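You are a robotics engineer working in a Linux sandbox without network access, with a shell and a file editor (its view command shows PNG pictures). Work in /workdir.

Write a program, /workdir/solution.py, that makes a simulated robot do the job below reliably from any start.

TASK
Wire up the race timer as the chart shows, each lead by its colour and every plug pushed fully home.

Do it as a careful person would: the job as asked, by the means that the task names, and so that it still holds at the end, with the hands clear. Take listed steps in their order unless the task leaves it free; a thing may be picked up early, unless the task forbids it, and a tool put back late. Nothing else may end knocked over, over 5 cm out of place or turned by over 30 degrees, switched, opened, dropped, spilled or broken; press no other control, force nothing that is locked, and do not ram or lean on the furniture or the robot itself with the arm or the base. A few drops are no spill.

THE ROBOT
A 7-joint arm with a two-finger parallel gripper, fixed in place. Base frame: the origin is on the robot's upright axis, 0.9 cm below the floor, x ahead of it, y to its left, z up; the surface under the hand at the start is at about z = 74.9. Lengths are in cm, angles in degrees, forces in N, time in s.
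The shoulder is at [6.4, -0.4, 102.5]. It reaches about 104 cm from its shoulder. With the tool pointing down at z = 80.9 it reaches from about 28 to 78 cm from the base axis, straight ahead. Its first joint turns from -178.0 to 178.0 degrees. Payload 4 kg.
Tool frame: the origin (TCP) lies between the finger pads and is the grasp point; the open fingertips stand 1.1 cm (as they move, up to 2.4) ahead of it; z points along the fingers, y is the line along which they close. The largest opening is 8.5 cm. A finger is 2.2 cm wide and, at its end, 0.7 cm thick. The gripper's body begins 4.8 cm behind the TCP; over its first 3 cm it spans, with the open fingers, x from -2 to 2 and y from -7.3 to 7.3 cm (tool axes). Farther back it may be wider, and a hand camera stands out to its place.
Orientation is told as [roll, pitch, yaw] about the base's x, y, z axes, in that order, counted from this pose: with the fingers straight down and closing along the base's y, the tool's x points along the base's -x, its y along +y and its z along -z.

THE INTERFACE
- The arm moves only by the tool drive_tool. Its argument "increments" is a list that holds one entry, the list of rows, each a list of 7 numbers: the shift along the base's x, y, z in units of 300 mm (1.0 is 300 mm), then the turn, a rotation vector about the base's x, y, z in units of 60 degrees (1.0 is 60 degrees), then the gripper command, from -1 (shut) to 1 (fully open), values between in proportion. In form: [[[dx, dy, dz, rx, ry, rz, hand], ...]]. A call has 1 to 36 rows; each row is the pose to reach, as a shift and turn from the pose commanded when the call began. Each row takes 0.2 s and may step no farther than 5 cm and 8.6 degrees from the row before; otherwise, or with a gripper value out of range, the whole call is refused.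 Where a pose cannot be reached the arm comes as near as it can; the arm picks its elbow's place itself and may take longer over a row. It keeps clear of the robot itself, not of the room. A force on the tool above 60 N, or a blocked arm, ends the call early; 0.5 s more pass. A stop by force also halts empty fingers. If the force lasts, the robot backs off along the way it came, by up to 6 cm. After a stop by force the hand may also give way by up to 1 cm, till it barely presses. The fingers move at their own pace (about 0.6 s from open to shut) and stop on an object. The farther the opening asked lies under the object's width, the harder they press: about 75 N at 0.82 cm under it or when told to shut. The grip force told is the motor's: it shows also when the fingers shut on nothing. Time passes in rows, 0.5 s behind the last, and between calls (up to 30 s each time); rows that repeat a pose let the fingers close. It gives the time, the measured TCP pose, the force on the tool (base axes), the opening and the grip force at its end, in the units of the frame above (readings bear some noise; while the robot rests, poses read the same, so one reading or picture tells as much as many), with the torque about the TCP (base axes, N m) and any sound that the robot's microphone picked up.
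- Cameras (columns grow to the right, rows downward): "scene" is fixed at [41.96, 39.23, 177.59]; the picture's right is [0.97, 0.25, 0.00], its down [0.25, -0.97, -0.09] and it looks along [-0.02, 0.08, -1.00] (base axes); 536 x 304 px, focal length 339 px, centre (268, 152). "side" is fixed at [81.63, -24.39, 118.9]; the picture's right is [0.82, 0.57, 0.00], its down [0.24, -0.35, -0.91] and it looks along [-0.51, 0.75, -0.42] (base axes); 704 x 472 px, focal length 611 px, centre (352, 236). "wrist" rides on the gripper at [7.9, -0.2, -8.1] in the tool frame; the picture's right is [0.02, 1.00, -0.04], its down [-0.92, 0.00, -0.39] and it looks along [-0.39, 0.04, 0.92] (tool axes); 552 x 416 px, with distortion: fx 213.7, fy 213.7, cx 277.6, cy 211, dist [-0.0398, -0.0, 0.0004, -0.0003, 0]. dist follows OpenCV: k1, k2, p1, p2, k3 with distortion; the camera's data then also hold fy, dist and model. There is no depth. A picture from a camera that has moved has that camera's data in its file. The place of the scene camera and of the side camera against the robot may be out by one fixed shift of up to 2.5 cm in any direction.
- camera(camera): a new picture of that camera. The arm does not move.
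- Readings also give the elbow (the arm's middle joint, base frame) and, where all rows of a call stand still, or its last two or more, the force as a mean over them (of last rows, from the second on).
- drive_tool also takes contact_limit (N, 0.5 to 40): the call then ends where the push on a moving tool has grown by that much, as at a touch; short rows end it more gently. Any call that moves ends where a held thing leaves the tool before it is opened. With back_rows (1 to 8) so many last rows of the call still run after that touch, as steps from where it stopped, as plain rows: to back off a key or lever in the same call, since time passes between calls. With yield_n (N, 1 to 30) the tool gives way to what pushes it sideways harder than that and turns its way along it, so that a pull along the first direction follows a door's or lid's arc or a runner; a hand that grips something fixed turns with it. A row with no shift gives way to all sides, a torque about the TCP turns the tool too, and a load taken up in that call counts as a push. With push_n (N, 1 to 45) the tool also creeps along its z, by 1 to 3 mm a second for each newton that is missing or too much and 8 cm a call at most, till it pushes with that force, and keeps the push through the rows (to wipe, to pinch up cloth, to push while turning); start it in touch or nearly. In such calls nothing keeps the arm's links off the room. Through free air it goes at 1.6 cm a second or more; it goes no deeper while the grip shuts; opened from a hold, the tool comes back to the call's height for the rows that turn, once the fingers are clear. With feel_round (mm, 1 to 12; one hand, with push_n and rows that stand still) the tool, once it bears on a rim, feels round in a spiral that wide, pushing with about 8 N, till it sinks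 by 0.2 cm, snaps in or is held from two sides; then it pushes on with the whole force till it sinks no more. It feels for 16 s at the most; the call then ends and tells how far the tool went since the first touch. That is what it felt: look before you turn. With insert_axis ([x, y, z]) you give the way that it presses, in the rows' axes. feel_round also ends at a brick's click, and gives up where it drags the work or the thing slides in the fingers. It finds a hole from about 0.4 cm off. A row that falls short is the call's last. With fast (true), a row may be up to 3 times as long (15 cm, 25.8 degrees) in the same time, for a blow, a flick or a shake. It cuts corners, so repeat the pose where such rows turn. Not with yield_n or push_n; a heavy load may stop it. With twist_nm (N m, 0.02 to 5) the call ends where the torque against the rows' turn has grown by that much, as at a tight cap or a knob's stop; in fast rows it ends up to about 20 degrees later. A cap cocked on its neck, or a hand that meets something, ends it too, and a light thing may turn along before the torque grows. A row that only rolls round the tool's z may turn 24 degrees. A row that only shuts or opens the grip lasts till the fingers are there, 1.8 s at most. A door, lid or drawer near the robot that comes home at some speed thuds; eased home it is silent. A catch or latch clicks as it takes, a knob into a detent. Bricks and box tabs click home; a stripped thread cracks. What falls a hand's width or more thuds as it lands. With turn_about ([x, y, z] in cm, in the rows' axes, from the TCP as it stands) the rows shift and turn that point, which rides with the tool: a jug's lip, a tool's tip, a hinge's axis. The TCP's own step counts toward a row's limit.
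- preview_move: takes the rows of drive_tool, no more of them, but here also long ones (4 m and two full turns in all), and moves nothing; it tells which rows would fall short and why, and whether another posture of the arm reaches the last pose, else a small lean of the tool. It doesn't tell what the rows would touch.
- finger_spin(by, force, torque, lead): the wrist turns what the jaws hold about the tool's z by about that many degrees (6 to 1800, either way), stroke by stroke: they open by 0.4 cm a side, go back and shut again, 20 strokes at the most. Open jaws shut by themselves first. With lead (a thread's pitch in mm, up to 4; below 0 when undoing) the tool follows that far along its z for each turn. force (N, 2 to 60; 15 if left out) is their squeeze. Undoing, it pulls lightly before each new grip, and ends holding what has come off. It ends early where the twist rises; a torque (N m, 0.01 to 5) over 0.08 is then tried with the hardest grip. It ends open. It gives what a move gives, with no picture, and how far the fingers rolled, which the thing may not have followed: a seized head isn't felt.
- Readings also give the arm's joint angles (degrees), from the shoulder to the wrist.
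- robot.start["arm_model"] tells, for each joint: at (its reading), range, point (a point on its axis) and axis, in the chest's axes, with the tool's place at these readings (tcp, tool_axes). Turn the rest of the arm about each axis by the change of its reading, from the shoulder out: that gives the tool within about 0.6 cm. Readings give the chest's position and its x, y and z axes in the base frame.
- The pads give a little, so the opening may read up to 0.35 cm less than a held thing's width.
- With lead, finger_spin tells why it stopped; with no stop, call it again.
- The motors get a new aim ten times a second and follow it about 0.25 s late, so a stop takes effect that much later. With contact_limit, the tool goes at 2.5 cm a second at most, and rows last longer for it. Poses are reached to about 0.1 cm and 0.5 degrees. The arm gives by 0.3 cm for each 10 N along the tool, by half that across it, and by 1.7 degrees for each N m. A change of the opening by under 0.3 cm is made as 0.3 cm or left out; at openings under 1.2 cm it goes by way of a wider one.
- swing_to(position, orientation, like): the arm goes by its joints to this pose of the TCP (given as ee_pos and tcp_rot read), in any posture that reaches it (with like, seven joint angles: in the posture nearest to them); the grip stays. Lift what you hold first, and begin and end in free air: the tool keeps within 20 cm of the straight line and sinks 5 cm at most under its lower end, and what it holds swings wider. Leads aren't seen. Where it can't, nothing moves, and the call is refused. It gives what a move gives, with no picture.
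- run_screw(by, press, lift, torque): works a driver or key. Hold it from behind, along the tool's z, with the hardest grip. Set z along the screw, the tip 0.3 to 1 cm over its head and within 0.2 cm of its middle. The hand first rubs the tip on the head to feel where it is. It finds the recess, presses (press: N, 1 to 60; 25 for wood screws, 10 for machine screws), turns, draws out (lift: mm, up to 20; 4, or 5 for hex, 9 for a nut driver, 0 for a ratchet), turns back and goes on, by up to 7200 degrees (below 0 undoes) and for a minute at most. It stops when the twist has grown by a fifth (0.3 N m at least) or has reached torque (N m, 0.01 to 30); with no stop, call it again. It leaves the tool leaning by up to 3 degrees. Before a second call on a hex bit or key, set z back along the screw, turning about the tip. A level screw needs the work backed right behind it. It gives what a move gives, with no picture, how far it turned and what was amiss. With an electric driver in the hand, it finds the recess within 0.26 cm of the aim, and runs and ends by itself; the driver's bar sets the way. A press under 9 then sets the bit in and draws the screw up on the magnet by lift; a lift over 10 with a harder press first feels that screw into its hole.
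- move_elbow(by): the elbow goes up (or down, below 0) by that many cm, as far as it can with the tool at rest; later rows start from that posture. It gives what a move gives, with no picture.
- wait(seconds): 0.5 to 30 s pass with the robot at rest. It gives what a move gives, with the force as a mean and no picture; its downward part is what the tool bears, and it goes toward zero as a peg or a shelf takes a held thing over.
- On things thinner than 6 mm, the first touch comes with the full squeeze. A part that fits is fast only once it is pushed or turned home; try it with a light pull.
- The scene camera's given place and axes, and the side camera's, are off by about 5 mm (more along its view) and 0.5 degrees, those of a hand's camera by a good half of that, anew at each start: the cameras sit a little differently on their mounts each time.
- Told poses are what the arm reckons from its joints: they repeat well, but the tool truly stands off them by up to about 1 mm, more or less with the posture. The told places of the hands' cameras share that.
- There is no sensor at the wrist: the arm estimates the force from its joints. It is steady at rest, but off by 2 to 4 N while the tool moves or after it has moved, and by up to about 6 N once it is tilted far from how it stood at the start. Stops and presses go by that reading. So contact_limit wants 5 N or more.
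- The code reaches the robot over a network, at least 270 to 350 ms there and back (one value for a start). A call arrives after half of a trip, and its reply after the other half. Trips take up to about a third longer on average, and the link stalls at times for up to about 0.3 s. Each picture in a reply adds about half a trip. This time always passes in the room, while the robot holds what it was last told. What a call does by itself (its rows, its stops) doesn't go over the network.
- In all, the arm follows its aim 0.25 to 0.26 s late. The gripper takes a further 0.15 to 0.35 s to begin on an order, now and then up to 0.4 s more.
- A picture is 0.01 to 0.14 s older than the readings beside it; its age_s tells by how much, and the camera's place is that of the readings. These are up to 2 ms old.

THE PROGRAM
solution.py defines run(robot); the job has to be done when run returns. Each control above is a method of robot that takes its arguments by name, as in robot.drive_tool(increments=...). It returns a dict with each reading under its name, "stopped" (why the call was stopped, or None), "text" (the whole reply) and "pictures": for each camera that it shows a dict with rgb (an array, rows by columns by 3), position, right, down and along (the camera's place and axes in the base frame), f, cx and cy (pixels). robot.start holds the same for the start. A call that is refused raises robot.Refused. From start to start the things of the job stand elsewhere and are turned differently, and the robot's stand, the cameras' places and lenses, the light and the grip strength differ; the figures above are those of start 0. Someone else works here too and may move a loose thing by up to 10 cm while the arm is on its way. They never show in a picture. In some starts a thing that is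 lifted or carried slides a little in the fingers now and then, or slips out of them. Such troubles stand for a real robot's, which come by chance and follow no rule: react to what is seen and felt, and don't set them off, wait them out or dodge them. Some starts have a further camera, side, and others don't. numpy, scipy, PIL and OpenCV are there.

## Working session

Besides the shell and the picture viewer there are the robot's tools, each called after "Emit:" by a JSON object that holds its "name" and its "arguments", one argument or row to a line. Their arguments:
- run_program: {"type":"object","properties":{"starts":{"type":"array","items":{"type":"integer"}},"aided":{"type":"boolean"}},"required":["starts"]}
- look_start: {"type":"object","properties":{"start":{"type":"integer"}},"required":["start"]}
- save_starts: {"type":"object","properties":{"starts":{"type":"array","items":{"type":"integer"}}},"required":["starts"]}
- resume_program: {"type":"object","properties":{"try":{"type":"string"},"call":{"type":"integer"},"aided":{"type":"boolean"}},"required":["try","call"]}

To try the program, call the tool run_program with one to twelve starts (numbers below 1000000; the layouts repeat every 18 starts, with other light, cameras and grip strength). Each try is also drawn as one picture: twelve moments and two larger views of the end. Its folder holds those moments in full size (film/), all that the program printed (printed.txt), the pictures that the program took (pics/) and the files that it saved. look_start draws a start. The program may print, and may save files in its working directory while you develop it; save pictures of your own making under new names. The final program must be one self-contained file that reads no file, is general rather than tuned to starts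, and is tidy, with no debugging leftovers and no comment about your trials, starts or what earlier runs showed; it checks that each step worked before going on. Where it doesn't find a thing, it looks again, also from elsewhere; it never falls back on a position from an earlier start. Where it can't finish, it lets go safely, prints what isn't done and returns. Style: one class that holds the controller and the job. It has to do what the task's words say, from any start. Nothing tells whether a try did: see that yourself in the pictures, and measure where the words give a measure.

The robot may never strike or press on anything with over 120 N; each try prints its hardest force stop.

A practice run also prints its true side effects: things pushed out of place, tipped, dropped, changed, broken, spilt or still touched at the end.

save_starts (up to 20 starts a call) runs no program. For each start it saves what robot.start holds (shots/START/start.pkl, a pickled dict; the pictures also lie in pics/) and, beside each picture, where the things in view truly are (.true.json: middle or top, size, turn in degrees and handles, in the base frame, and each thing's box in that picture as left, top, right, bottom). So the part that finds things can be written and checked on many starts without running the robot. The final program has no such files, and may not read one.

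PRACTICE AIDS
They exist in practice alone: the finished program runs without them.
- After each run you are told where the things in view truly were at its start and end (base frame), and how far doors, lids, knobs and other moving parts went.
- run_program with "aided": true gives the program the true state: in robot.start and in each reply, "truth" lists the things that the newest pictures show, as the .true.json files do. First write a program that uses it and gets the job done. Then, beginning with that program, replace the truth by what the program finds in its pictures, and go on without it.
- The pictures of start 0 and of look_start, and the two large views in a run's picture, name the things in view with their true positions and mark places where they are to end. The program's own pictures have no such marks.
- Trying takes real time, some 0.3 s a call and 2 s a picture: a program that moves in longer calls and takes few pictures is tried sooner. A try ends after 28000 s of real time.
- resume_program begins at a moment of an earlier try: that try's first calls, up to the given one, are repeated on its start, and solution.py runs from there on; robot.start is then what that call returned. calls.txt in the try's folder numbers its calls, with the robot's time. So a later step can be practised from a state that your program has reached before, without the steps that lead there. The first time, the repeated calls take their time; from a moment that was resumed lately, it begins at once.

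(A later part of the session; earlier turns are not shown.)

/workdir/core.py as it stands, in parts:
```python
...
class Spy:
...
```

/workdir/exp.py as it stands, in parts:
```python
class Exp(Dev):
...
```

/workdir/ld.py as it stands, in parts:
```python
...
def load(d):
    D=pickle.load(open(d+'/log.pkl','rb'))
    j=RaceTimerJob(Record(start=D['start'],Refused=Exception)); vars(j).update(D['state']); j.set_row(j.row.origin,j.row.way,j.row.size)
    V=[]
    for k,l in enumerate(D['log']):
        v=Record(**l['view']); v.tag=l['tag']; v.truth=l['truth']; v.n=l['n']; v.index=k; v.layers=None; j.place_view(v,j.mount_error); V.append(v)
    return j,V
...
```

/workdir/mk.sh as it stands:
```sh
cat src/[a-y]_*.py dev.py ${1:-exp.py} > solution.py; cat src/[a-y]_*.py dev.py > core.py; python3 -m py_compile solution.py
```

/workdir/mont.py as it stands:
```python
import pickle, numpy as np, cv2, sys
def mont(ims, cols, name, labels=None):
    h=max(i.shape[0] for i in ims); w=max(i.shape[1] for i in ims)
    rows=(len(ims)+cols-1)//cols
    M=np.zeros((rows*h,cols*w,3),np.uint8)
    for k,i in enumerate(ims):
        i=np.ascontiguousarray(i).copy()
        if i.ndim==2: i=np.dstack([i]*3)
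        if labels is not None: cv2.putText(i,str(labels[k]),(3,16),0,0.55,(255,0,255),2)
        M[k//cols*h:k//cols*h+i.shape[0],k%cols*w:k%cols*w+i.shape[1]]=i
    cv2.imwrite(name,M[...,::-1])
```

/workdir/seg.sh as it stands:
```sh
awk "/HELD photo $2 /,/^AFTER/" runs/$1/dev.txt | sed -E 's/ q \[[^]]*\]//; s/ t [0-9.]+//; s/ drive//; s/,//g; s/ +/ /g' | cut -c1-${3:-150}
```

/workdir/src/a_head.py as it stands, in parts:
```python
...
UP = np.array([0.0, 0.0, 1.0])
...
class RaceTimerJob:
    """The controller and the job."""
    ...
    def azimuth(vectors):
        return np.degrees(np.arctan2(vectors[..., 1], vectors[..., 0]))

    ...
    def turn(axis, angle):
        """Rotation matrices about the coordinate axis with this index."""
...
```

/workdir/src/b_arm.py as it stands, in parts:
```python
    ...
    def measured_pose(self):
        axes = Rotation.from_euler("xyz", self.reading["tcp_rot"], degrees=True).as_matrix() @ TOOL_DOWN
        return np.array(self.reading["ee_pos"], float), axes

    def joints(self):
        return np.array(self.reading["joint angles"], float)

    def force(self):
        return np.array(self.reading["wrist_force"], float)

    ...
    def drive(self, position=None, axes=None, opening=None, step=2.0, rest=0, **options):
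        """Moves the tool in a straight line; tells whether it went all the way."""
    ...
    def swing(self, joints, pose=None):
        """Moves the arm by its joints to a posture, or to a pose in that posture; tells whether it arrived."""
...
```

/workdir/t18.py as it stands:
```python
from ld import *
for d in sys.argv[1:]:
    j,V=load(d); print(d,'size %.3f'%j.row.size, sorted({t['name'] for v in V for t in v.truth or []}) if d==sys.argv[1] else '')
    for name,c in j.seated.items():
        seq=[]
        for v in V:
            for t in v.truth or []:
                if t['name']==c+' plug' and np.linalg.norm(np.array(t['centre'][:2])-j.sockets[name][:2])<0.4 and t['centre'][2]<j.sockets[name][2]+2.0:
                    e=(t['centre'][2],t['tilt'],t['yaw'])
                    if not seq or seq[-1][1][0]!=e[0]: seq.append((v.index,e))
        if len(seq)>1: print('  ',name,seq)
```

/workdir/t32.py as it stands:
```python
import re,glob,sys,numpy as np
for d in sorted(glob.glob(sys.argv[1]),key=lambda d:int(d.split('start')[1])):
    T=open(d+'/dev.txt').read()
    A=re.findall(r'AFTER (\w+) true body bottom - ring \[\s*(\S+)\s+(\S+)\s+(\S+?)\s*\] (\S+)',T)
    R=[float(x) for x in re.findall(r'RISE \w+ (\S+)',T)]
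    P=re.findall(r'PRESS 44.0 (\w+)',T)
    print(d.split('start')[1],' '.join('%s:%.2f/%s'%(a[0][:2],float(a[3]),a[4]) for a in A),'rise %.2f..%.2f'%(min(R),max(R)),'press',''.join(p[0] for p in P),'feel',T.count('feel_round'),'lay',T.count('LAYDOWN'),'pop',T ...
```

```bash
cd /workdir && cp solution.py old/final1.py; ls runs/021_start1013/ runs/021_start1013/film; ls runs/021_start1013/pics/*.png | wc -l; cat > t34.py <<'E'
import glob,sys,json,numpy as np,cv2
from PIL import Image
from mont import mont
d=sys.argv[1]; P=np.array(eval(sys.argv[2])); out=[];tags=[]
for w in sorted(glob.glob(d+'/pics/*wrist.png')):
    c=json.load(open(w[:-4]+'.json')); R=np.array([c['right'],c['down'],c['along']]); l=R@(P-c['position'])
    if l[2]<5 or np.linalg.norm(l)>30: continue
    x=l[:2]/l[2]; x=x*(1+c['dist'][0]*(x@x)); u=x*c['f']+[c['cx'],c['cy']]
    im=np.array(Image.open(w).convert('RGB'))
    if not(20<u[0]<im.shape[1]-20 and 20<u[1]<im.shape[0]-20): continue
    s=c['f']/l[2]*7/240
    out.append(cv2.warpAffine(im,np.array([[s,0,u[0]-120*s],[0,s,u[1]-120*s]]),(240,240),flags=cv2.INTER_CUBIC|cv2.WARP_INVERSE_MAP)); tags.append(w.split('/')[-1][:3])
mont(out[-28:],7,'v/a.png',tags[-28:])
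E
python3 t34.py runs/021_start1013 "[50.1,2.7,79.7]"
```

```text
runs/021_start1013/:
calls.txt
film
film.png
pics
printed.txt
solution.py

runs/021_start1013/film:
00_0s.png
01_41s.png
02_82s.png
03_121s.png
04_183s.png
05_266s.png
06_376s.png
07_529s.png
08_737s.png
09_867s.png
10_1018s.png
11_1163s.png
101
```

View /workdir/v/a.png

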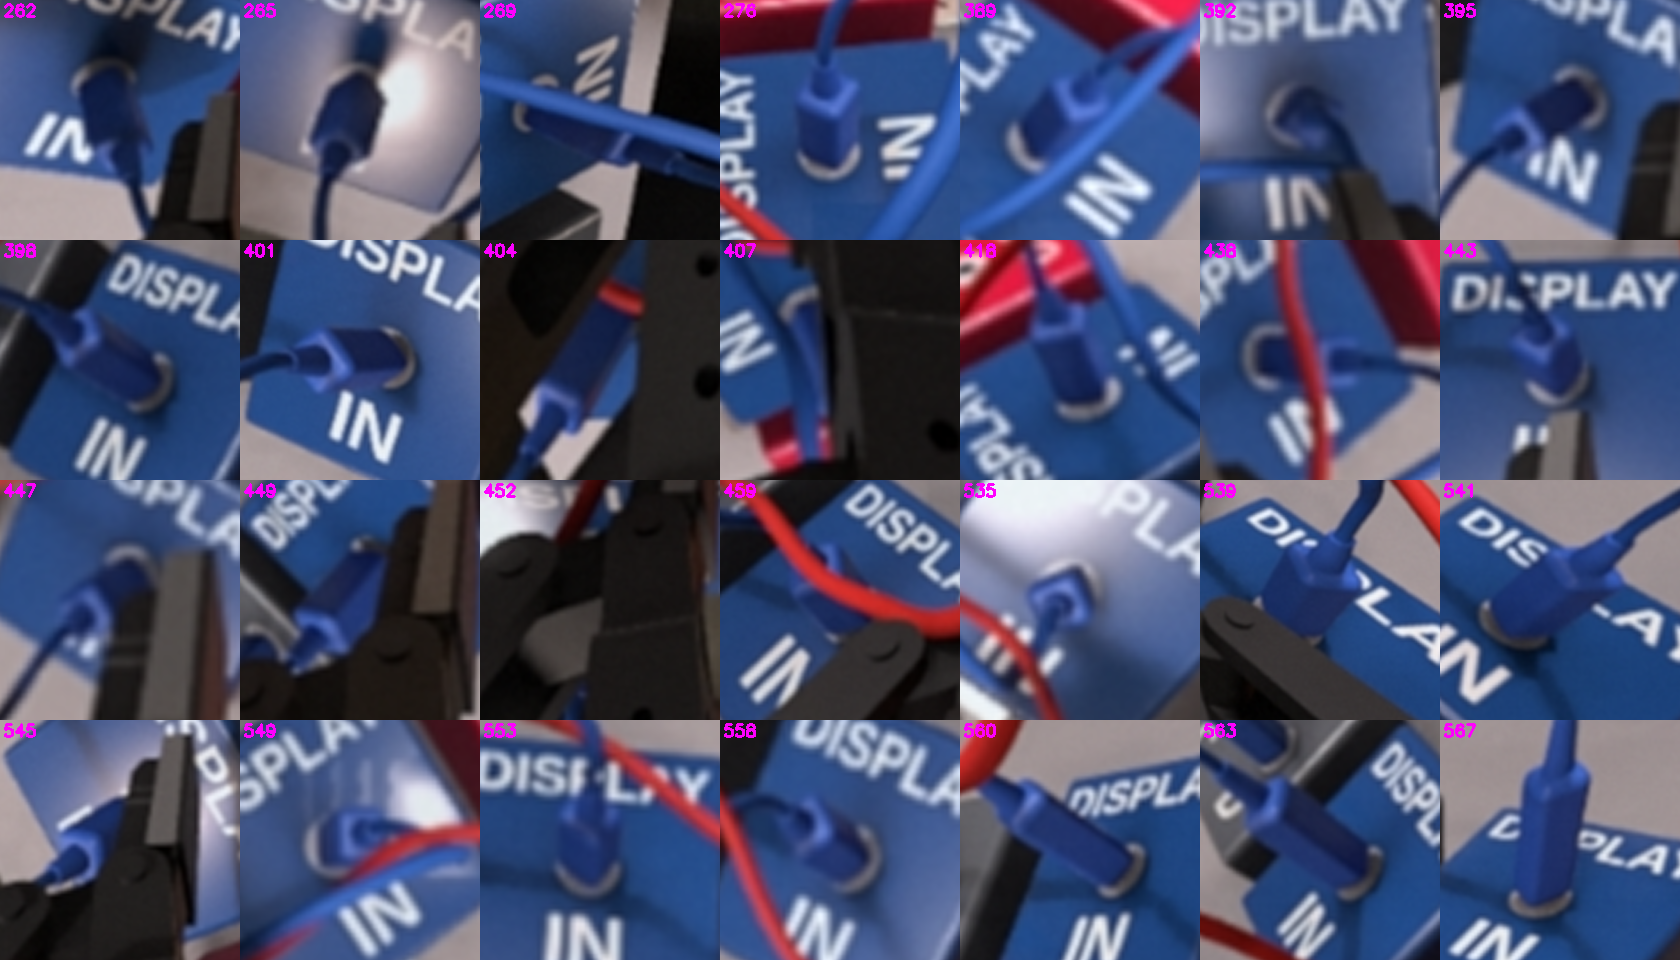

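```bash
cd /workdir && ./mk.sh && awk '{print $1,$2,$4}' runs/021_start1013/calls.txt | awk '{t=substr($3,1,1); if(t!=p){printf " %s%s",t,$1}; p=t}' | cut -c1-900
```

```text
 d1 s2 c3 s4 c6 s7 c9 s10 c11 s12 c13 s14 c15 s16 c17 s18 c19 s20 c22 s23 c24 s25 c26 s27 c30 s31 c32 d33 s36 c41 d42 s55 c60 s61 c63 s64 c66 s67 c68 s69 c71 s72 d74 s77 d80 s84 c86 s87 c88 s89 c90 s91 c93 s94 c95 s96 d100 s103 d106 s110 c112 s113 c114 s115 c117 s118 c119 s120 c121 s122 c123 d124 s128 c131 d132 s139 d140 s148 c153 s154 c156 s157 c159 s160 c161 s162 c163 s164 c165 d166 s169 c173 d174 s207 c210 s211 c214 s215 c218 s219 c221 s222 c224 s225 c227 d228 s231 c234 d235 s249 c250 s251 c252 s253 c256 s257 c258 s259 c260 s261 c262 d263 s266 c272 d273 s290 c296 s297 c299 s300 c303 s304 c305 s306 c307 d308 s311 c317 d318 s336 c341 s342 c344 s345 c347 s348 c349 s350 c352 s353 c355 s356 c358 s359 c361 d362 s365 c368 d369 s386 c388 s389 c392 s393 c396 s397 c398 s399 c401 d402 s405 c408 d409 s426 c431 s432 c433 s434 c435 s436 c440 s441 c448 s449 c450 s451 c454 s455 c456 s457 c459 s460 c4
```

Emit:
{"name": "run_program", "arguments": {
  "starts": [1013,84,85,86,87,88,89,77],
  "aided": true
}}

```text
start 1013: the program ran to its end; ended at 1156 s after 505 calls; force stops 0; side effects: none; picture: runs/022_start1013/film.png
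truly, at the start (base frame, cm): yellow timer lead middle [40.6, 43.9, 74.4]; yellow plug middle [36.1, 48.6, 74.8], turned -114.0 degrees; yellow plug middle [33.8, 45.3, 74.8], turned -134.0 degrees; green timer lead middle [49.6, 54.4, 74.3]; green plug middle [35.0, 59.2, 74.8], turned -41.0 degrees; green plug middle [52.2, 36.7, 74.8], turned -8.0 degrees; red timer lead middle [65.4, 16.8, 74.4]; red plug middle [61.3, 0.5, 74.8], turned -72.0 degrees; red plug middle [52.8, 23.6, 74.8], turned -61.0 degrees; blue timer lead middle [61.6, 19.3, 74.4]; blue plug middle [62.5, 13.8, 74.8], turned -56.0 degrees; blue plug middle [52.3, 16.7, 74.8], turned -42.0 degrees
truly, at the end (base frame, cm): yellow timer lead middle [24.4, 42.2, 85.8]; yellow plug middle [21.4, 44.9, 79.7], turned 19.0 degrees; yellow plug middle [26.8, 37.0, 79.7], turned 50.0 degrees; green timer lead middle [26.3, 45.6, 85.2]; green plug middle [15.8, 53.2, 78.7], turned -53.0 degrees; green plug middle [29.9, 32.5, 78.7], turned 69.0 degrees; red timer lead middle [48.3, 5.8, 85.4]; red plug middle [55.8, -5.5, 78.7], turned -26.0 degrees; red plug middle [41.7, 15.1, 78.7], turned 18.0 degrees; blue timer lead middle [48.2, 6.6, 85.9]; blue plug middle [50.1, 2.7, 79.5], turned -128.0 degrees; blue plug middle [44.8, 10.6, 79.5], turned -138.0 degrees
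robot wall 671 cpu 107

start 84: the program ran to its end; ended at 1030 s after 467 calls; force stops 0; side effects: none; picture: runs/022_start84/film.png
truly, at the start (base frame, cm): yellow timer lead middle [33.3, 52.9, 75.3]; yellow plug middle [27.4, 59.8, 75.7], turned -103.0 degrees; yellow plug middle [28.4, 45.1, 75.7], turned -70.0 degrees; green timer lead middle [30.1, 62.2, 75.2]; green plug middle [15.3, 63.2, 75.7], turned -15.0 degrees; green plug middle [41.3, 44.6, 75.7], turned 7.0 degrees; red timer lead middle [61.8, 22.5, 75.2]; red plug middle [62.5, 9.2, 75.7], turned -90.0 degrees; red plug middle [45.6, 25.7, 75.7], turned -43.0 degrees; blue timer lead middle [53.2, 20.5, 75.3]; blue plug middle [54.0, 12.5, 75.7], turned -35.0 degrees; blue plug middle [45.6, 17.8, 75.7], turned -33.0 degrees; wiring chart middle [63.3, 44.6, 88.2], turned -59.0 degrees
truly, at the end (base frame, cm): yellow timer lead middle [20.1, 42.8, 86.5]; yellow plug middle [17.3, 46.4, 80.5], turned 28.0 degrees; yellow plug middle [22.8, 38.1, 80.5], turned 24.0 degrees; green timer lead middle [21.9, 48.3, 86.2]; green plug middle [11.8, 54.8, 79.5], turned -37.0 degrees; green plug middle [25.7, 33.6, 79.5], turned 68.0 degrees; red timer lead middle [45.6, 7.4, 83.8]; red plug middle [50.7, -4.6, 79.5], turned -56.0 degrees; red plug middle [36.8, 16.6, 79.5], turned -116.0 degrees; blue timer lead middle [43.6, 8.5, 86.5]; blue plug middle [45.3, 3.8, 80.3], turned -37.0 degrees; blue plug middle [39.8, 12.1, 80.3], turned -7.0 degrees
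robot wall 569 cpu 88

start 85: the program ran to its end; ended at 978 s after 446 calls; force stops 0; side effects: none; picture: runs/022_start85/film.png
truly, at the start (base frame, cm): yellow timer lead middle [59.7, 28.9, 74.5]; yellow plug middle [53.7, 29.4, 74.9], turned -36.0 degrees; yellow plug middle [55.7, 23.9, 74.9], turned -95.0 degrees; green timer lead middle [73.2, 16.0, 74.5]; green plug middle [74.2, 27.4, 74.9], turned -83.0 degrees; green plug middle [59.9, 4.4, 74.9], turned -67.0 degrees; red timer lead middle [56.2, -25.6, 74.4]; red plug middle [45.0, -32.7, 74.9], turned -137.0 degrees; red plug middle [50.4, -8.5, 74.9], turned -114.0 degrees; blue timer lead middle [54.7, -21.8, 74.5]; blue plug middle [50.8, -28.2, 74.9], turned -83.0 degrees; blue plug middle [46.7, -16.2, 74.9], turned -105.0 degrees; wiring chart middle [79.0, -7.5, 88.0], turned -94.0 degrees
truly, at the end (base frame, cm): yellow timer lead middle [44.8, 25.0, 85.6]; yellow plug middle [45.5, 29.8, 79.6], turned -16.0 degrees; yellow plug middle [43.5, 19.8, 79.6], turned -2.0 degrees; green timer lead middle [45.1, 25.2, 84.4]; green plug middle [47.5, 39.6, 78.7], turned -121.0 degrees; green plug middle [42.4, 14.6, 78.7], turned -122.0 degrees; red timer lead middle [33.1, -16.7, 87.2]; red plug middle [33.4, -30.0, 78.7], turned -91.0 degrees; red plug middle [38.4, -5.0, 78.7], turned -152.0 degrees; blue timer lead middle [37.3, -15.7, 85.5]; blue plug middle [35.4, -20.2, 79.4], turned 180.0 degrees; blue plug middle [37.4, -10.1, 79.4], turned 178.0 degrees
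robot wall 536 cpu 74

start 86: the program ran to its end; ended at 1101 s after 511 calls; force stops 0; side effects: none; picture: runs/022_start86/film.png
truly, at the start (base frame, cm): yellow timer lead middle [54.2, 25.4, 74.5]; yellow plug middle [45.8, 29.1, 75.0], turned -81.0 degrees; yellow plug middle [52.1, 17.1, 75.0], turned -55.0 degrees; green timer lead middle [66.8, 22.0, 74.9]; green plug middle [59.8, 36.1, 75.0], turned -65.0 degrees; green plug middle [57.5, 10.0, 75.0], turned -94.0 degrees; red timer lead middle [58.1, -3.4, 74.5]; red plug middle [49.4, -18.1, 75.0], turned -87.0 degrees; red plug middle [47.7, 10.9, 75.0], turned -87.0 degrees; blue timer lead middle [59.3, -9.0, 74.8]; blue plug middle [54.4, -11.1, 75.0], turned -126.0 degrees; blue plug middle [52.2, -4.0, 75.0], turned -94.0 degrees; wiring chart middle [78.6, 19.5, 88.2], turned -83.0 degrees
truly, at the end (base frame, cm): yellow timer lead middle [36.4, 33.7, 86.1]; yellow plug middle [36.2, 38.2, 79.9], turned -3.0 degrees; yellow plug middle [36.7, 28.7, 79.9], turned 18.0 degrees; green timer lead middle [37.6, 33.7, 85.3]; green plug middle [35.6, 48.2, 78.9], turned -58.0 degrees; green plug middle [37.0, 23.3, 78.9], turned 38.0 degrees; red timer lead middle [35.4, -10.7, 86.5]; red plug middle [39.5, -22.7, 78.9], turned -77.0 degrees; red plug middle [38.1, 2.3, 78.9], turned -142.0 degrees; blue timer lead middle [39.5, -8.3, 86.0]; blue plug middle [38.9, -12.7, 79.7], turned -166.0 degrees; blue plug middle [38.4, -3.2, 79.7], turned -167.0 degrees
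robot wall 610 cpu 83

start 87: the program ran to its end; ended at 938 s after 434 calls; force stops 0; side effects: none; picture: runs/022_start87/film.png
truly, at the start (base frame, cm): yellow timer lead middle [50.9, 43.2, 74.8]; yellow plug middle [42.1, 39.9, 75.1], turned -51.0 degrees; yellow plug middle [51.1, 37.8, 75.1], turned -57.0 degrees; green timer lead middle [52.9, 50.6, 74.6]; green plug middle [40.5, 54.6, 75.1], turned -28.0 degrees; green plug middle [59.6, 31.9, 75.1], turned -5.0 degrees; red timer lead middle [56.0, 13.4, 74.6]; red plug middle [66.0, -5.5, 75.1], turned 11.0 degrees; red plug middle [45.5, 17.8, 75.1], turned 6.0 degrees; blue timer lead middle [59.4, -6.6, 74.7]; blue plug middle [53.0, -10.6, 75.1], turned -109.0 degrees; blue plug middle [54.1, -0.4, 75.1], turned -95.0 degrees
truly, at the end (base frame, cm): yellow timer lead middle [32.4, 38.0, 85.6]; yellow plug middle [32.5, 43.5, 79.8], turned 5.0 degrees; yellow plug middle [34.3, 33.5, 79.9], turned 34.0 degrees; green timer lead middle [35.0, 43.1, 86.5]; green plug middle [30.7, 53.4, 78.9], turned -45.0 degrees; green plug middle [35.1, 28.3, 78.9], turned 50.0 degrees; red timer lead middle [42.4, -4.0, 83.2]; red plug middle [43.0, -16.5, 78.9], turned -65.0 degrees; red plug middle [38.6, 8.5, 78.9], turned -130.0 degrees; blue timer lead middle [41.5, -1.4, 85.4]; blue plug middle [41.3, -6.7, 79.6], turned -160.0 degrees; blue plug middle [39.5, 3.3, 79.6], turned 38.0 degrees
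robot wall 526 cpu 75

start 88: the program ran to its end; ended at 1351 s after 656 calls; force stops 1, the hardest at 66 N; side effects: none; picture: runs/022_start88/film.png
truly, at the start (base frame, cm): yellow timer lead middle [29.3, 71.7, 73.9]; yellow plug middle [21.5, 66.4, 74.3], turned -27.0 degrees; yellow plug middle [35.9, 66.3, 74.3], turned 7.0 degrees; green timer lead middle [33.2, 71.0, 74.3]; green plug middle [17.4, 68.6, 74.3], turned -23.0 degrees; green plug middle [41.9, 57.7, 74.7], turned -10.0 degrees; red timer lead middle [66.1, 30.2, 74.1]; red plug middle [67.0, 12.6, 74.3], turned -52.0 degrees; red plug middle [50.1, 38.3, 74.3], turned -81.0 degrees; blue timer lead middle [64.4, 31.0, 74.2]; blue plug middle [59.9, 22.9, 74.3], turned -43.0 degrees; blue plug middle [58.3, 32.0, 74.3], turned -56.0 degrees
truly, at the end (base frame, cm): yellow timer lead middle [20.0, 53.3, 84.9]; yellow plug middle [16.7, 56.9, 79.0], turned 4.0 degrees; yellow plug middle [23.3, 48.8, 79.0], turned 5.0 degrees; green timer lead middle [21.5, 55.8, 84.4]; green plug middle [10.5, 64.6, 78.0], turned -31.0 degrees; green plug middle [26.5, 44.7, 78.0], turned -65.0 degrees; red timer lead middle [47.6, 22.1, 84.6]; red plug middle [55.0, 9.3, 78.0], turned 4.0 degrees; red plug middle [38.9, 29.3, 78.0], turned -40.0 degrees; blue timer lead middle [46.4, 22.9, 84.2]; blue plug middle [48.7, 17.1, 78.8], turned 11.0 degrees; blue plug middle [42.2, 25.2, 78.8], turned -5.0 degrees
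GOAL failed
robot wall 822 cpu 104

start 89: the program ran to its end; ended at 986 s after 457 calls; force stops 0; side effects: none; picture: runs/022_start89/film.png
truly, at the start (base frame, cm): yellow timer lead middle [15.1, 63.7, 74.1]; yellow plug middle [7.1, 62.7, 74.5], turned -37.0 degrees; yellow plug middle [15.0, 56.6, 74.5], turned -59.0 degrees; green timer lead middle [22.9, 78.4, 74.1]; green plug middle [5.4, 81.2, 74.5], turned -47.0 degrees; green plug middle [25.6, 64.0, 74.5], turned -39.0 degrees; red timer lead middle [47.9, 50.9, 74.0]; red plug middle [58.9, 37.4, 74.5], turned 4.0 degrees; red plug middle [29.8, 53.4, 74.5], turned -42.0 degrees; blue timer lead middle [48.6, 41.3, 74.1]; blue plug middle [46.9, 36.5, 74.5], turned -73.0 degrees; blue plug middle [40.3, 38.5, 74.5], turned -46.0 degrees
truly, at the end (base frame, cm): yellow timer lead middle [5.2, 55.6, 85.5]; yellow plug middle [1.4, 58.4, 79.4], turned 12.0 degrees; yellow plug middle [9.2, 52.3, 79.4], turned 32.0 degrees; green timer lead middle [5.7, 58.2, 87.6]; green plug middle [-6.5, 64.6, 78.4], turned -3.0 degrees; green plug middle [13.4, 49.0, 78.4], turned 12.0 degrees; red timer lead middle [42.0, 28.5, 87.1]; red plug middle [49.4, 20.7, 78.4], turned -28.0 degrees; red plug middle [29.5, 36.3, 78.4], turned -78.0 degrees; blue timer lead middle [38.3, 30.2, 85.5]; blue plug middle [41.5, 26.9, 79.1], turned -93.0 degrees; blue plug middle [33.7, 33.0, 79.2], turned -102.0 degrees
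robot wall 557 cpu 80

start 77: the program ran to its end; ended at 1012 s after 479 calls; force stops 0; side effects: none; picture: runs/022_start77/film.png
truly, at the start (base frame, cm): yellow timer lead middle [40.7, 43.7, 74.4]; yellow plug middle [36.1, 48.5, 74.8], turned -114.0 degrees; yellow plug middle [34.0, 44.9, 74.8], turned -133.0 degrees; green timer lead middle [49.6, 54.3, 74.3]; green plug middle [35.4, 59.1, 74.8], turned -39.0 degrees; green plug middle [52.3, 36.4, 74.8], turned -7.0 degrees; red timer lead middle [65.4, 16.8, 74.4]; red plug middle [61.3, 0.5, 74.8], turned -72.0 degrees; red plug middle [52.8, 23.6, 74.8], turned -60.0 degrees; blue timer lead middle [61.6, 19.3, 74.4]; blue plug middle [63.0, 13.3, 74.8], turned -48.0 degrees; blue plug middle [52.4, 16.6, 74.8], turned -40.0 degrees
truly, at the end (base frame, cm): yellow timer lead middle [24.5, 42.5, 85.7]; yellow plug middle [21.4, 44.9, 79.7], turned 19.0 degrees; yellow plug middle [26.7, 37.1, 79.8], turned 49.0 degrees; green timer lead middle [26.0, 43.7, 86.7]; green plug middle [15.8, 53.2, 78.7], turned -56.0 degrees; green plug middle [29.9, 32.5, 78.7], turned 14.0 degrees; red timer lead middle [47.5, 4.8, 87.0]; red plug middle [55.8, -5.5, 78.7], turned 14.0 degrees; red plug middle [41.7, 15.1, 78.7], turned -6.0 degrees; blue timer lead middle [47.0, 6.1, 85.9]; blue plug middle [50.1, 2.7, 79.5], turned -180.0 degrees; blue plug middle [44.8, 10.6, 79.5], turned -165.0 degrees
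robot wall 602 cpu 89
```

```bash
cd /workdir && python3 t32.py 'runs/022_*'; python3 t18.py runs/022_* | grep -B1 "^   "; n=$(grep -n "passed its limit" runs/022_start88/dev.txt | cut -d: -f1); sed -n "$((n-14)),$((n+8))p" runs/022_start88/dev.txt | sed -E 's/ q \[[^]]*\]//; s/ t [0-9.]+//; s/,//g' | cut -c1-170; cat > x6.py <<'E'
def run(robot):
    r=robot.camera(camera='scene')
    print(robot.start['ee_pos'],robot.start['wrist_force'],[(t['centre'],t['tilt']) for t in r['truth'] if t['name']=='blue plug'])
E
./mk.sh x6.py
```

```text
77 DI:0.05/2 D:0.05/0 SU:0.01/0 A:0.11/2 B:0.04/0 ST:0.04/0 GO:0.04/1 C:0.04/0 rise -0.05..0.10 press TTTTTTTFT feel 0 lay 1 pop 0 conf 0 snag 1 TF 1 take- 0
84 SU:-0.05/0 A:-0.05/1 DI:-0.02/0 D:-0.02/0 B:-0.05/0 ST:-0.05/0 GO:-0.05/0 C:-0.05/0 rise -0.15..-0.00 press TTTTTTTT feel 0 lay 1 pop 0 conf 0 snag 0 TF 1 take- 0
85 DI:0.02/0 D:0.02/1 SU:-0.01/0 A:-0.01/1 B:0.08/1 ST:0.08/0 GO:0.08/1 C:0.08/0 rise -0.15..-0.00 press TTTTTTTT feel 0 lay 0 pop 0 conf 0 snag 0 TF 1 take- 0
86 DI:-0.07/1 D:-0.07/1 SU:-0.10/0 A:-0.10/1 GO:-0.07/0 C:-0.07/0 ST:-0.07/1 B:-0.07/0 rise -0.15..-0.00 press TTTTFFTTFFTT feel 2 lay 1 pop 0 conf 0 snag 4 TF 1 take- 0
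87 DI:-0.01/0 D:-0.01/1 SU:-0.04/0 A:0.06/2 GO:0.06/0 C:0.06/0 ST:0.06/0 B:0.06/0 rise -0.05..0.05 press TTTTTTTT feel 0 lay 0 pop 0 conf 0 snag 0 TF 0 take- 0
88 D:0.12/0 DI:0.12/1 SU:0.09/0 A:0.09/0 GO:-3.63/90 GO:0.07/0 C:0.07/0 B:0.07/0 ST:0.07/0 rise -0.00..0.10 press TTTTFFFFFFFFFTTTT feel 0 lay 2 pop 0 conf 0 snag 6 TF 3 take- 0
89 DI:-0.02/0 D:0.08/1 SU:0.05/0 A:0.05/0 B:0.05/1 ST:0.05/0 GO:0.05/0 C:0.05/0 rise -0.05..0.05 press TTTTTTTT feel 0 lay 0 pop 0 conf 0 snag 0 TF 2 take- 0
1013 DI:0.07/1 D:0.07/1 SU:0.03/0 A:0.03/0 GO:0.07/1 C:0.07/0 B:0.07/0 ST:0.07/1 rise -0.05..0.10 press TTTTTTTT feel 1 lay 2 pop 0 conf 0 snag 0 TF 1 take- 0
runs/022_start88 size 0.952 
   GOAL [(53, (78.8, 1, 91.0)), (63, (78.0, 0, 4.0))]
  #275 drive [55.06 7.86 79.68] F [-3.0 -0.9 10.3] g 1.8   
  #276 drive [55.1 7.84 79.48] F [-1.7 -2.4 14.0] g 1.8   
  #277 drive [55.05 7.94 78.95] F [-2.7 -0.9 15.4] g 1.44   
  #278 drive [55.06 7.94 78.96] F [-4.1 0.4 24.0] g 1.44   
  #279 drive [55.06 7.94 78.94] F [-5.9 -0.5 32.8] g 1.44   
  #280 drive [55.06 7.94 78.94] F [-5.7 -1.7 39.5] g 1.44   
  #281 drive [55.06 7.94 78.94] F [-2.4 -0.8 42.5] g 1.44   
  #282 drive [55.06 7.94 78.94] F [-1.5 -0.9 43.4] g 1.44   
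  #283 drive [55.05 7.94 78.95] F [0.6 0.6 43.5] g 1.44   
  #284 drive [55.05 7.94 78.95] F [-0.8 -0.6 42.8] g 1.44   
PRESS 44.0 False tool-home [-0.03  0.48 -0.8 ] room 0.05
  #285 drive [55.05 7.93 78.94] F [-1.4 -1.5 2.5] g 1.44   
INSERT False
  #286 drive [55.05 8.01 79.26] F [-1.8 -2.1 0.3] g 1.44   {'stopped': 'stopped in row 11: the arm was blocked' 'stops so far': 1}
  #287 drive [55.02 8.07 79.52] F [-1.2 -1.9 0.8] g 1.4   {'stopped': 'stopped in row 8: the force on the tool passed its limit at 66 N (the readings are from after the s
  #288 photo 53
HELD photo 53 [-0.35  0.    1.54] 83.0 -> [-0.19 -0.01  1.68] 64 flaw 0.25 true [ 0.63 -0.01  1.21] tilt 1
  #289 drive [55.46 7.38 84.89] F [0.3 -2.8 6.9] g 1.44   {'stops so far': '2 the hardest at 66 N'}
  #290 drive [54.72 7.58 82.68] F [-1.0 0.0 -0.2] g 1.44   {'stops so far': '2 the hardest at 66 N'}
  #291 drive [54.71 7.57 82.13] F [-0.8 -0.8 0.6] g 1.44   {'stops so far': '2 the hardest at 66 N'}
  #292 drive [54.73 7.57 81.94] F [-1.8 -0.9 5.0] g 1.4   {'stops so far': '2 the hardest at 66 N'}
  #293 drive [54.8 7.56 81.91] F [-1.9 -0.9 12.7] g 1.4   {'stops so far': '2 the hardest at 66 N'}
  #294 drive [54.76 7.56 81.91] F [-2.0 -0.5 16.2] g 1.4   {'stops so far': '2 the hardest at 66 N'}
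```

Emit:
{"name": "resume_program", "arguments": {
  "try": "021_start1013",
  "call": 153,
  "aided": true
}}

```text
start 1013: the program ran to its end; ended at 383 s after 1 calls; force stops 0; side effects: none; picture: runs/023_start1013/film.png
truly, at the start (base frame, cm): yellow timer lead middle [40.6, 43.9, 74.4]; yellow plug middle [36.1, 48.6, 74.8], turned -114.0 degrees; yellow plug middle [33.8, 45.3, 74.8], turned -134.0 degrees; green timer lead middle [49.6, 54.4, 74.3]; green plug middle [35.0, 59.2, 74.8], turned -41.0 degrees; green plug middle [52.2, 36.7, 74.8], turned -8.0 degrees; red timer lead middle [65.4, 16.8, 74.4]; red plug middle [61.3, 0.5, 74.8], turned -72.0 degrees; red plug middle [52.8, 23.6, 74.8], turned -61.0 degrees; blue timer lead middle [61.6, 19.3, 74.4]; blue plug middle [62.5, 13.8, 74.8], turned -56.0 degrees; blue plug middle [52.3, 16.7, 74.8], turned -42.0 degrees
truly, at the end (base frame, cm): yellow timer lead middle [24.7, 42.3, 85.6]; yellow plug middle [21.4, 44.9, 79.7], turned 19.0 degrees; yellow plug middle [26.8, 37.0, 79.8], turned 44.0 degrees; green timer lead middle [49.6, 54.4, 74.3]; green plug middle [35.0, 59.2, 74.8], turned -41.0 degrees; green plug middle [52.2, 36.7, 74.8], turned -8.0 degrees; red timer lead middle [65.4, 16.8, 74.4]; red plug middle [61.3, 0.5, 74.8], turned -72.0 degrees; red plug middle [52.8, 23.6, 74.8], turned -61.0 degrees; blue timer lead middle [61.6, 19.3, 74.4]; blue plug middle [62.5, 13.8, 74.8], turned -56.0 degrees; blue plug middle [52.3, 16.7, 74.8], turned -42.0 degrees; wiring chart middle [66.3, 52.5, 87.7], turned -52.0 degrees
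[41.26, 16.01, 87.05] [-0.8, -0.1, -2.9] [([62.5, 13.8, 74.8], 87), ([52.3, 16.7, 74.8], 90)]
```

Emit:
{"name": "resume_program", "arguments": {
  "try": "021_start1013",
  "call": 210,
  "aided": true
}}

```text
start 1013: the simulator could not run this start; take another
```

```bash
cd /workdir && ./seg.sh 022_start88 52 110 | head -58
```

```text
HELD photo 52 [-0.29 -0. 2.04] 83.0 -> [-0.42 -0. 1.93] 83 flaw 0.15 true [-0.44 0.03 1.98] tilt 2
 #245 [55.08 7.4 83.88] F [-1.7 -0.1 -0.4] g 1.4 
 #246 [55.1 7.51 83.18] F [-1.4 0.3 -0.1] g 1.4 
 #247 [55.11 7.49 82.77] F [-1.3 0.9 0.6] g 1.4 
 #248 [55.08 7.63 82.39] F [1.1 1.4 3.5] g 1.4 
 #249 [55.11 7.69 81.82] F [-2.6 0.6 0.9] g 1.4 
 #250 [55.08 7.68 81.81] F [-4.2 -1.3 12.5] g 1.4 
 #251 [55.07 7.68 81.81] F [-2.5 -0.6 15.4] g 1.4 
PRESS 15.0 False tool-home [-0.01 0.22 2.06] room 2.91
 #252 [55.07 7.68 81.81] F [-4.0 -1.7 24.2] g 1.4 
 #253 [55.07 7.67 81.79] F [-4.5 -0.9 32.9] g 1.4 
 #254 [55.08 7.67 81.79] F [-6.1 -1.8 42.2] g 1.4 
 #255 [55.03 7.64 81.79] F [-3.8 0.0 42.7] g 1.4 
 #256 [55.04 7.64 81.79] F [-2.0 0.0 43.4] g 1.4 
 #257 [55.05 7.64 81.79] F [-1.0 0.0 43.2] g 1.4 
PRESS 44.0 False tool-home [-0.03 0.18 2.04] room 2.89
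 #258 [55.04 7.6 81.74] F [-1.3 -1.6 3.0] g 1.4 
 #259 [55.06 7.67 81.66] F [-0.2 -0.4 -1.8] g 2.77 
 #260 [55.09 7.96 80.16] F [-1.1 -1.4 -0.6] g 2.77 {'contact_limit': 12} 
 #261 [55.09 7.95 80.19] F [-0.9 -1.2 0.2] g 1.84 
 #262 [55.08 7.93 80.13] F [-3.8 -2.3 8.2] g 1.84 
 #263 [55.09 7.93 80.13] F [-4.0 -1.4 16.8] g 1.8 
 #264 [55.1 7.92 80.11] F [-4.8 -3.1 24.6] g 1.8 
 #265 [55.11 7.9 80.08] F [-5.5 -2.3 33.7] g 1.8 
 #266 [55.07 7.9 80.07] F [-4.5 -2.1 42.3] g 1.8 
 #267 [55.08 7.89 80.07] F [-3.2 -0.5 43.2] g 1.8 
 #268 [55.09 7.89 80.06] F [-3.2 -0.4 43.5] g 1.8 
 #269 [55.07 7.89 80.03] F [-0.6 -1.6 44.3] g 1.8 
PRESS 44.0 False tool-home [-0.01 0.43 0.28] room 1.12
 #270 [55.06 7.85 79.89] F [-1.9 -3.1 1.4] g 1.8 
 #271 [55.09 7.94 79.87] F [-0.7 -0.8 0.2] g 2.81 
 #272 [55.07 7.84 80.08] F [-0.8 -1.5 0.0] g 2.81 {'contact_limit': 12} 
 #273 [55.08 7.85 80.08] F [-0.4 -1.5 0.0] g 1.8 
 #274 [55.12 7.83 79.83] F [-1.3 -0.7 5.3] g 1.8 
 #275 [55.06 7.86 79.68] F [-3.0 -0.9 10.3] g 1.8 
 #276 [55.1 7.84 79.48] F [-1.7 -2.4 14.0] g 1.8 
 #277 [55.05 7.94 78.95] F [-2.7 -0.9 15.4] g 1.44 
 #278 [55.06 7.94 78.96] F [-4.1 0.4 24.0] g 1.44 
 #279 [55.06 7.94 78.94] F [-5.9 -0.5 32.8] g 1.44 
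 #280 [55.06 7.94 78.94] F [-5.7 -1.7 39.5] g 1.44 
 #281 [55.06 7.94 78.94] F [-2.4 -0.8 42.5] g 1.44 
 #282 [55.06 7.94 78.94] F [-1.5 -0.9 43.4] g 1.44 
 #283 [55.05 7.94 78.95] F [0.6 0.6 43.5] g 1.44 
 #284 [55.05 7.94 78.95] F [-0.8 -0.6 42.8] g 1.44 
PRESS 44.0 False tool-home [-0.03 0.48 -0.8 ] room 0.05
 #285 [55.05 7.93 78.94] F [-1.4 -1.5 2.5] g 1.44 
INSERT False
 #286 [55.05 8.01 79.26] F [-1.8 -2.1 0.3] g 1.44 {'stopped': 'stopped in row 11: the arm was blocked' 'stops 
 #287 [55.02 8.07 79.52] F [-1.2 -1.9 0.8] g 1.4 {'stopped': 'stopped in row 8: the force on the tool passed i
 #288 photo 53
HELD photo 53 [-0.35 0. 1.54] 83.0 -> [-0.19 -0.01 1.68] 64 flaw 0.25 true [ 0.63 -0.01 1.21] tilt 1
 #289 [55.46 7.38 84.89] F [0.3 -2.8 6.9] g 1.44 {'stops so far': '2 the hardest at 66 N'}
 #290 [54.72 7.58 82.68] F [-1.0 0.0 -0.2] g 1.44 {'stops so far': '2 the hardest at 66 N'}
 #291 [54.71 7.57 82.13] F [-0.8 -0.8 0.6] g 1.44 {'stops so far': '2 the hardest at 66 N'}
 #292 [54.73 7.57 81.94] F [-1.8 -0.9 5.0] g 1.4 {'stops so far': '2 the hardest at 66 N'}
 #293 [54.8 7.56 81.91] F [-1.9 -0.9 12.7] g 1.4 {'stops so far': '2 the hardest at 66 N'}
 #294 [54.76 7.56 81.91] F [-2.0 -0.5 16.2] g 1.4 {'stops so far': '2 the hardest at 66 N'}
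PRESS 15.0 False tool-home [-0.32 0.15 1.89] room 2.34
```

Emit:
{"name": "resume_program", "arguments": {
  "try": "021_start1013",
  "call": 206,
  "aided": true
}}

```text
start 1013: the program ran to its end; ended at 474 s after 1 calls; force stops 0; side effects: none; picture: runs/025_start1013/film.png
truly, at the start (base frame, cm): yellow timer lead middle [40.6, 43.9, 74.4]; yellow plug middle [36.1, 48.6, 74.8], turned -114.0 degrees; yellow plug middle [33.8, 45.3, 74.8], turned -134.0 degrees; green timer lead middle [49.6, 54.4, 74.3]; green plug middle [35.0, 59.2, 74.8], turned -41.0 degrees; green plug middle [52.2, 36.7, 74.8], turned -8.0 degrees; red timer lead middle [65.4, 16.8, 74.4]; red plug middle [61.3, 0.5, 74.8], turned -72.0 degrees; red plug middle [52.8, 23.6, 74.8], turned -61.0 degrees; blue timer lead middle [61.6, 19.3, 74.4]; blue plug middle [62.5, 13.8, 74.8], turned -56.0 degrees; blue plug middle [52.3, 16.7, 74.8], turned -42.0 degrees
truly, at the end (base frame, cm): yellow timer lead middle [24.7, 42.3, 85.6]; yellow plug middle [21.4, 44.9, 79.7], turned 19.0 degrees; yellow plug middle [26.8, 37.0, 79.8], turned 44.0 degrees; green timer lead middle [49.6, 54.4, 74.3]; green plug middle [35.0, 59.2, 74.8], turned -41.0 degrees; green plug middle [52.2, 36.7, 74.8], turned -8.0 degrees; red timer lead middle [61.1, 5.0, 75.9]; red plug middle [60.1, -2.0, 74.8], turned -132.0 degrees; red plug middle [49.9, 22.7, 74.8], turned -146.0 degrees; blue timer lead middle [55.7, 2.7, 82.5]; blue plug middle [50.1, 2.8, 79.7], turned -180.0 degrees; blue plug middle [58.0, 6.6, 75.7], turned -175.0 degrees
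[50.15, 7.98, 82.36] [0.9, -3.5, -5.1] [([50.1, 2.8, 79.7], 2), ([58.0, 6.6, 75.7], 52)]
```

```bash
cd /workdir && sed -n 173,207p runs/021_start1013/calls.txt | awk '{printf "%s:%.1f ",$1,$2-p; p=$2}'; cat > x7.py <<'E'
def run(robot):
    j=Exp.__new__(Exp); j.log=[]; j.tag=''; j.robot=Spy(robot); j.reading=robot.start; j.aim_position,j.aim_axes=j.measured_pose(); j.opening=0.; j.snapped=False; j.seated={}; j.doubtful=set()
    r=robot.camera(camera='wrist')
    print(robot.start['ee_pos'],robot.start['tcp_rot'],robot.start['wrist_force'],robot.start['grip_width'],robot.start.get('heard'),[(t['centre'],t['tilt']) for t in r['truth'] if t['name']=='blue plug'])
E
cat exp.py x7.py > x7b.py; ./mk.sh x7b.py; grep -n "^HELD\|^AFTER" runs/022_start77/dev.txt | head -2
```

```text
173:430.1 174:3.0 175:1.1 176:1.1 177:1.0 178:1.2 179:1.1 180:1.0 181:1.0 182:1.0 183:1.2 184:1.1 185:1.1 186:1.3 187:1.5 188:1.3 189:1.4 190:1.1 191:1.0 192:1.0 193:1.1 194:1.0 195:1.2 196:1.5 197:1.0 198:1.6 199:1.1 200:1.0 201:1.2 202:1.0 203:1.1 204:2.0 205:2.6 206:2.7 207:1.7 53:HELD photo 13 [-0.14  0.    2.2 ] 72.0 -> [-0.16  0.11  2.18] 67 flaw 0.15 true [-0.11  0.1   2.14] tilt 2
73:AFTER DISPLAY true body bottom - ring [-0.06  0.12  0.05] 2
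```

Emit:
{"name": "resume_program", "arguments": {
  "try": "021_start1013",
  "call": 203,
  "aided": true
}}

```text
start 1013: the program ran to its end; ended at 467 s after 1 calls; force stops 0; side effects: timer blue lead a is still touched; picture: runs/026_start1013/film.png
truly, at the start (base frame, cm): yellow timer lead middle [40.6, 43.9, 74.4]; yellow plug middle [36.1, 48.6, 74.8], turned -114.0 degrees; yellow plug middle [33.8, 45.3, 74.8], turned -134.0 degrees; green timer lead middle [49.6, 54.4, 74.3]; green plug middle [35.0, 59.2, 74.8], turned -41.0 degrees; green plug middle [52.2, 36.7, 74.8], turned -8.0 degrees; red timer lead middle [65.4, 16.8, 74.4]; red plug middle [61.3, 0.5, 74.8], turned -72.0 degrees; red plug middle [52.8, 23.6, 74.8], turned -61.0 degrees; blue timer lead middle [61.6, 19.3, 74.4]; blue plug middle [62.5, 13.8, 74.8], turned -56.0 degrees; blue plug middle [52.3, 16.7, 74.8], turned -42.0 degrees
truly, at the end (base frame, cm): yellow timer lead middle [24.7, 42.3, 85.6]; yellow plug middle [21.4, 44.9, 79.7], turned 19.0 degrees; yellow plug middle [26.8, 37.0, 79.8], turned 44.0 degrees; green timer lead middle [49.6, 54.4, 74.3]; green plug middle [35.0, 59.2, 74.8], turned -41.0 degrees; green plug middle [52.2, 36.7, 74.8], turned -8.0 degrees; red timer lead middle [61.1, 5.0, 75.9]; red plug middle [60.1, -2.0, 74.8], turned -132.0 degrees; red plug middle [49.9, 22.7, 74.8], turned -146.0 degrees; blue timer lead middle [55.7, 2.8, 82.7]; blue plug middle [50.1, 2.8, 79.9], turned -180.0 degrees; blue plug middle [58.0, 6.6, 75.7], turned -176.0 degrees
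[50.14, 4.16, 81.16] [-1.1, 72.2, 88.5] [-3.1, -3.0, 41.7] 1.51 None [([50.1, 2.8, 79.9], 3), ([58.0, 6.6, 75.7], 52)]
```

```bash
cd /workdir && ./seg.sh 022_start77 13 110; for p in $(grep "^HELD" runs/022_start86/dev.txt | awk '{print $3}' | sed -n '5p;7p'); do ./seg.sh 022_start86 $p 100 | awk '/^ #/{ if ($0 ~ /contact|heard|push/ || prev ~ /contact/) print; last=$0; prev=$0; next} {if ($0 ~ /^PRESS/) print last; print}'; done
```

```text
HELD photo 13 [-0.14 0. 2.2 ] 72.0 -> [-0.16 0.11 2.18] 67 flaw 0.15 true [-0.11 0.1 2.14] tilt 2
 #44 [50.15 4.77 83.38] F [-0.6 1.3 -3.5] g 1.51 
 #45 [50.25 4.67 82.84] F [-0.1 0.9 -2.3] g 1.48 
 #46 [50.22 4.69 82.31] F [-1.1 -0.8 -1.9] g 1.48 
 #47 [50.26 4.72 81.86] F [-1.4 1.1 1.4] g 1.48 
 #48 [50.22 4.79 81.55] F [-1.5 1.9 5.3] g 1.48 
 #49 [50.24 4.82 81.29] F [-1.2 2.1 6.1] g 1.48 
 #50 [50.2 4.82 81.17] F [-1.6 2.0 10.1] g 1.48 
 #51 [50.2 4.82 81.14] F [-2.5 2.5 12.8] g 1.48 
PRESS 15.0 False tool-home [0.01 0.09 0.43] room 1.14
 #52 [50.22 4.83 80.97] F [-1.6 3.4 20.7] g 1.48 
 #53 [50.22 4.82 80.75] F [-2.4 3.2 26.3] g 1.48 
 #54 [50.22 4.8 80.58] F [-2.9 0.4 32.6] g 1.48 {'heard': 'snap'}
 #55 [50.22 4.8 80.58] F [-1.5 -0.3 34.8] g 1.48 
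PRESS 44.0 True tool-home [ 0.03 0.07 -0.13] room 0.57
 #56 [50.22 4.79 80.58] F [-1.4 0.1 1.7] g 1.48 
INSERT True
 #57 [50.22 4.79 80.57] F [-1.0 0.1 -2.1] g 2.77 
 #58 [50.32 8.57 81.68] F [-0.3 1.0 -1.9] g 2.77 {'contact_limit': 8} 
 #59 photo 14
AFTER DISPLAY true body bottom - ring [-0.06 0.12 0.05] 2
HELD photo 43 [-0.14 -0. 2.2 ] 72.0 -> [ 0.02 -0.01 2.33] 76 flaw 0.15 true [-0.05 -0.01 2.45] tilt 
 #209 [37.39 -23.22 83.77] F [0.9 0.5 17.2] g 1.48 
PRESS 15.0 False tool-home [ 0.01 -0.04 2.86] room 3.46
 #211 [37.4 -23.28 82.43] F [4.1 0.0 2.3] g 1.48 {'push_n': 12 'feel_round': 7} {'stopped': 'stopped
 #219 [37.49 -23.16 82.6] F [-1.2 0.9 42.7] g 1.48 
PRESS 44.0 False tool-home [0.11 0.02 1.69] room 2.29
 #222 [38.12 -23.02 81.54] F [3.4 0.5 0.6] g 2.75 {'contact_limit': 12} 
 #223 [38.13 -23.0 81.54] F [3.2 0.8 0.6] g 1.52 
 #233 [38.1 -23.01 80.27] F [1.2 1.2 42.7] g 1.48 
PRESS 44.0 False tool-home [ 0.72 0.17 -0.64] room -0.04
 #236 [38.15 -23.03 81.53] F [2.5 0.9 -1.0] g 2.75 {'contact_limit': 12} 
 #237 [38.15 -23.02 81.51] F [2.6 1.0 -1.0] g 1.52 
 #241 [38.11 -23.02 80.97] F [1.4 0.3 29.9] g 1.48 {'heard': 'snap'}
 #242 [38.12 -23.02 80.96] F [0.7 0.2 32.9] g 1.48 
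PRESS 44.0 True tool-home [0.74 0.16 0.05] room 0.65
INSERT True
 #245 [34.41 -23.92 82.11] F [3.3 1.6 0.4] g 2.75 {'contact_limit': 8} 
 #246 photo 44
AFTER GOAL true body bottom - ring [-0.04 -0.02 -0.07] 0
HELD photo 62 [-0.34 -0. 1.88] 88.0 -> [-0.3 0.05 1.91] 86 flaw 0.11 true [-0.38 0.04 1.96] tilt 1
 #351 [34.23 47.37 82.55] F [4.6 0.5 15.0] g 1.48 
PRESS 15.0 False tool-home [0.09 0.17 1.94] room 2.85
 #356 [34.22 47.36 82.53] F [4.5 -2.3 41.8] g 1.48 
PRESS 44.0 False tool-home [0.08 0.16 1.92] room 2.82
 #359 [34.45 47.43 81.13] F [3.1 0.4 -1.3] g 2.75 {'contact_limit': 12} 
 #360 [34.44 47.44 81.17] F [3.0 0.4 -1.0] g 1.52 
 #370 [34.34 47.44 80.15] F [4.8 -1.7 39.3] g 1.48 
PRESS 44.0 False tool-home [ 0.2 0.24 -0.46] room 0.45
 #373 [34.5 47.41 81.21] F [3.6 1.8 -1.3] g 2.75 {'contact_limit': 12} 
 #374 [34.47 47.47 81.07] F [1.9 2.7 -2.2] g 1.52 
 #379 [34.45 47.48 80.28] F [2.7 0.2 25.6] g 1.52 {'heard': 'snap'}
 #380 [34.44 47.48 80.26] F [3.8 0.8 27.0] g 1.52 
PRESS 44.0 True tool-home [ 0.3 0.28 -0.35] room 0.54
INSERT True
 #383 [31.15 45.3 80.31] F [3.9 1.2 -0.1] g 2.15 {'contact_limit': 8} 
 #384 [31.16 45.31 80.29] F [4.0 1.3 -0.1] g 2.75 
AFTER START true body bottom - ring [-0.11 -0.02 -0.07] 1
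```

```bash
cd /workdir && cat > x8.py <<'E'
def run(robot):
    j=RaceTimerJob.__new__(RaceTimerJob); j.robot=robot; j.reading=robot.start; j.aim_position,j.aim_axes=j.measured_pose(); j.opening=0.; j.snapped=False; j.seated={}; j.doubtful=set()
    j.swing(j.joints(),j.measured_pose())
    p0,a0=j.measured_pose(); H=j.turn(2,j.azimuth(a0[:,2])); idle=j.force()*[1,1,0]
    def truth():
        T=[t for t in robot.camera(camera='wrist')['truth'] if 'plug' in t['name']]; return min(T,key=lambda t:np.linalg.norm(t['centre']-p0))
    arm=(p0-truth()['centre'])*[1,1,0]
    def show(tag='',pic=False):
        p,a=j.measured_pose(); tr=''
        if pic: t=truth(); tr=(t['centre'][2],t['tilt'])
        print(tag,'pos',(p-p0)@H,'rot',(Rotation.from_matrix(a@a0.T).as_rotvec(degrees=True)@H).round(1),'F',((j.force()-idle)@H).round(0),j.snapped,tr)
    show('start',True)
    last=np.eye(3)
    for k in range(12):
        f=j.force()-idle; p,a=j.measured_pose(); sn=j.snapped
        tw=j.turn(2,4.0*(-1)**k*(f[2]>20 and not sn))
        j.drive(j.aim_position+(tw-last)@arm-UP*np.clip(0.035*(44-f[2]),.05,.5)+f*[.02,.02,0]*(f[2]>6),tw@a0@a.T@j.aim_axes); show('A',k%3==2); last=tw
        if sn or p[2]<p0[2]-2.2: break
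    show('end',True)
E
./mk.sh x8.py
```

```text
(no output)
```

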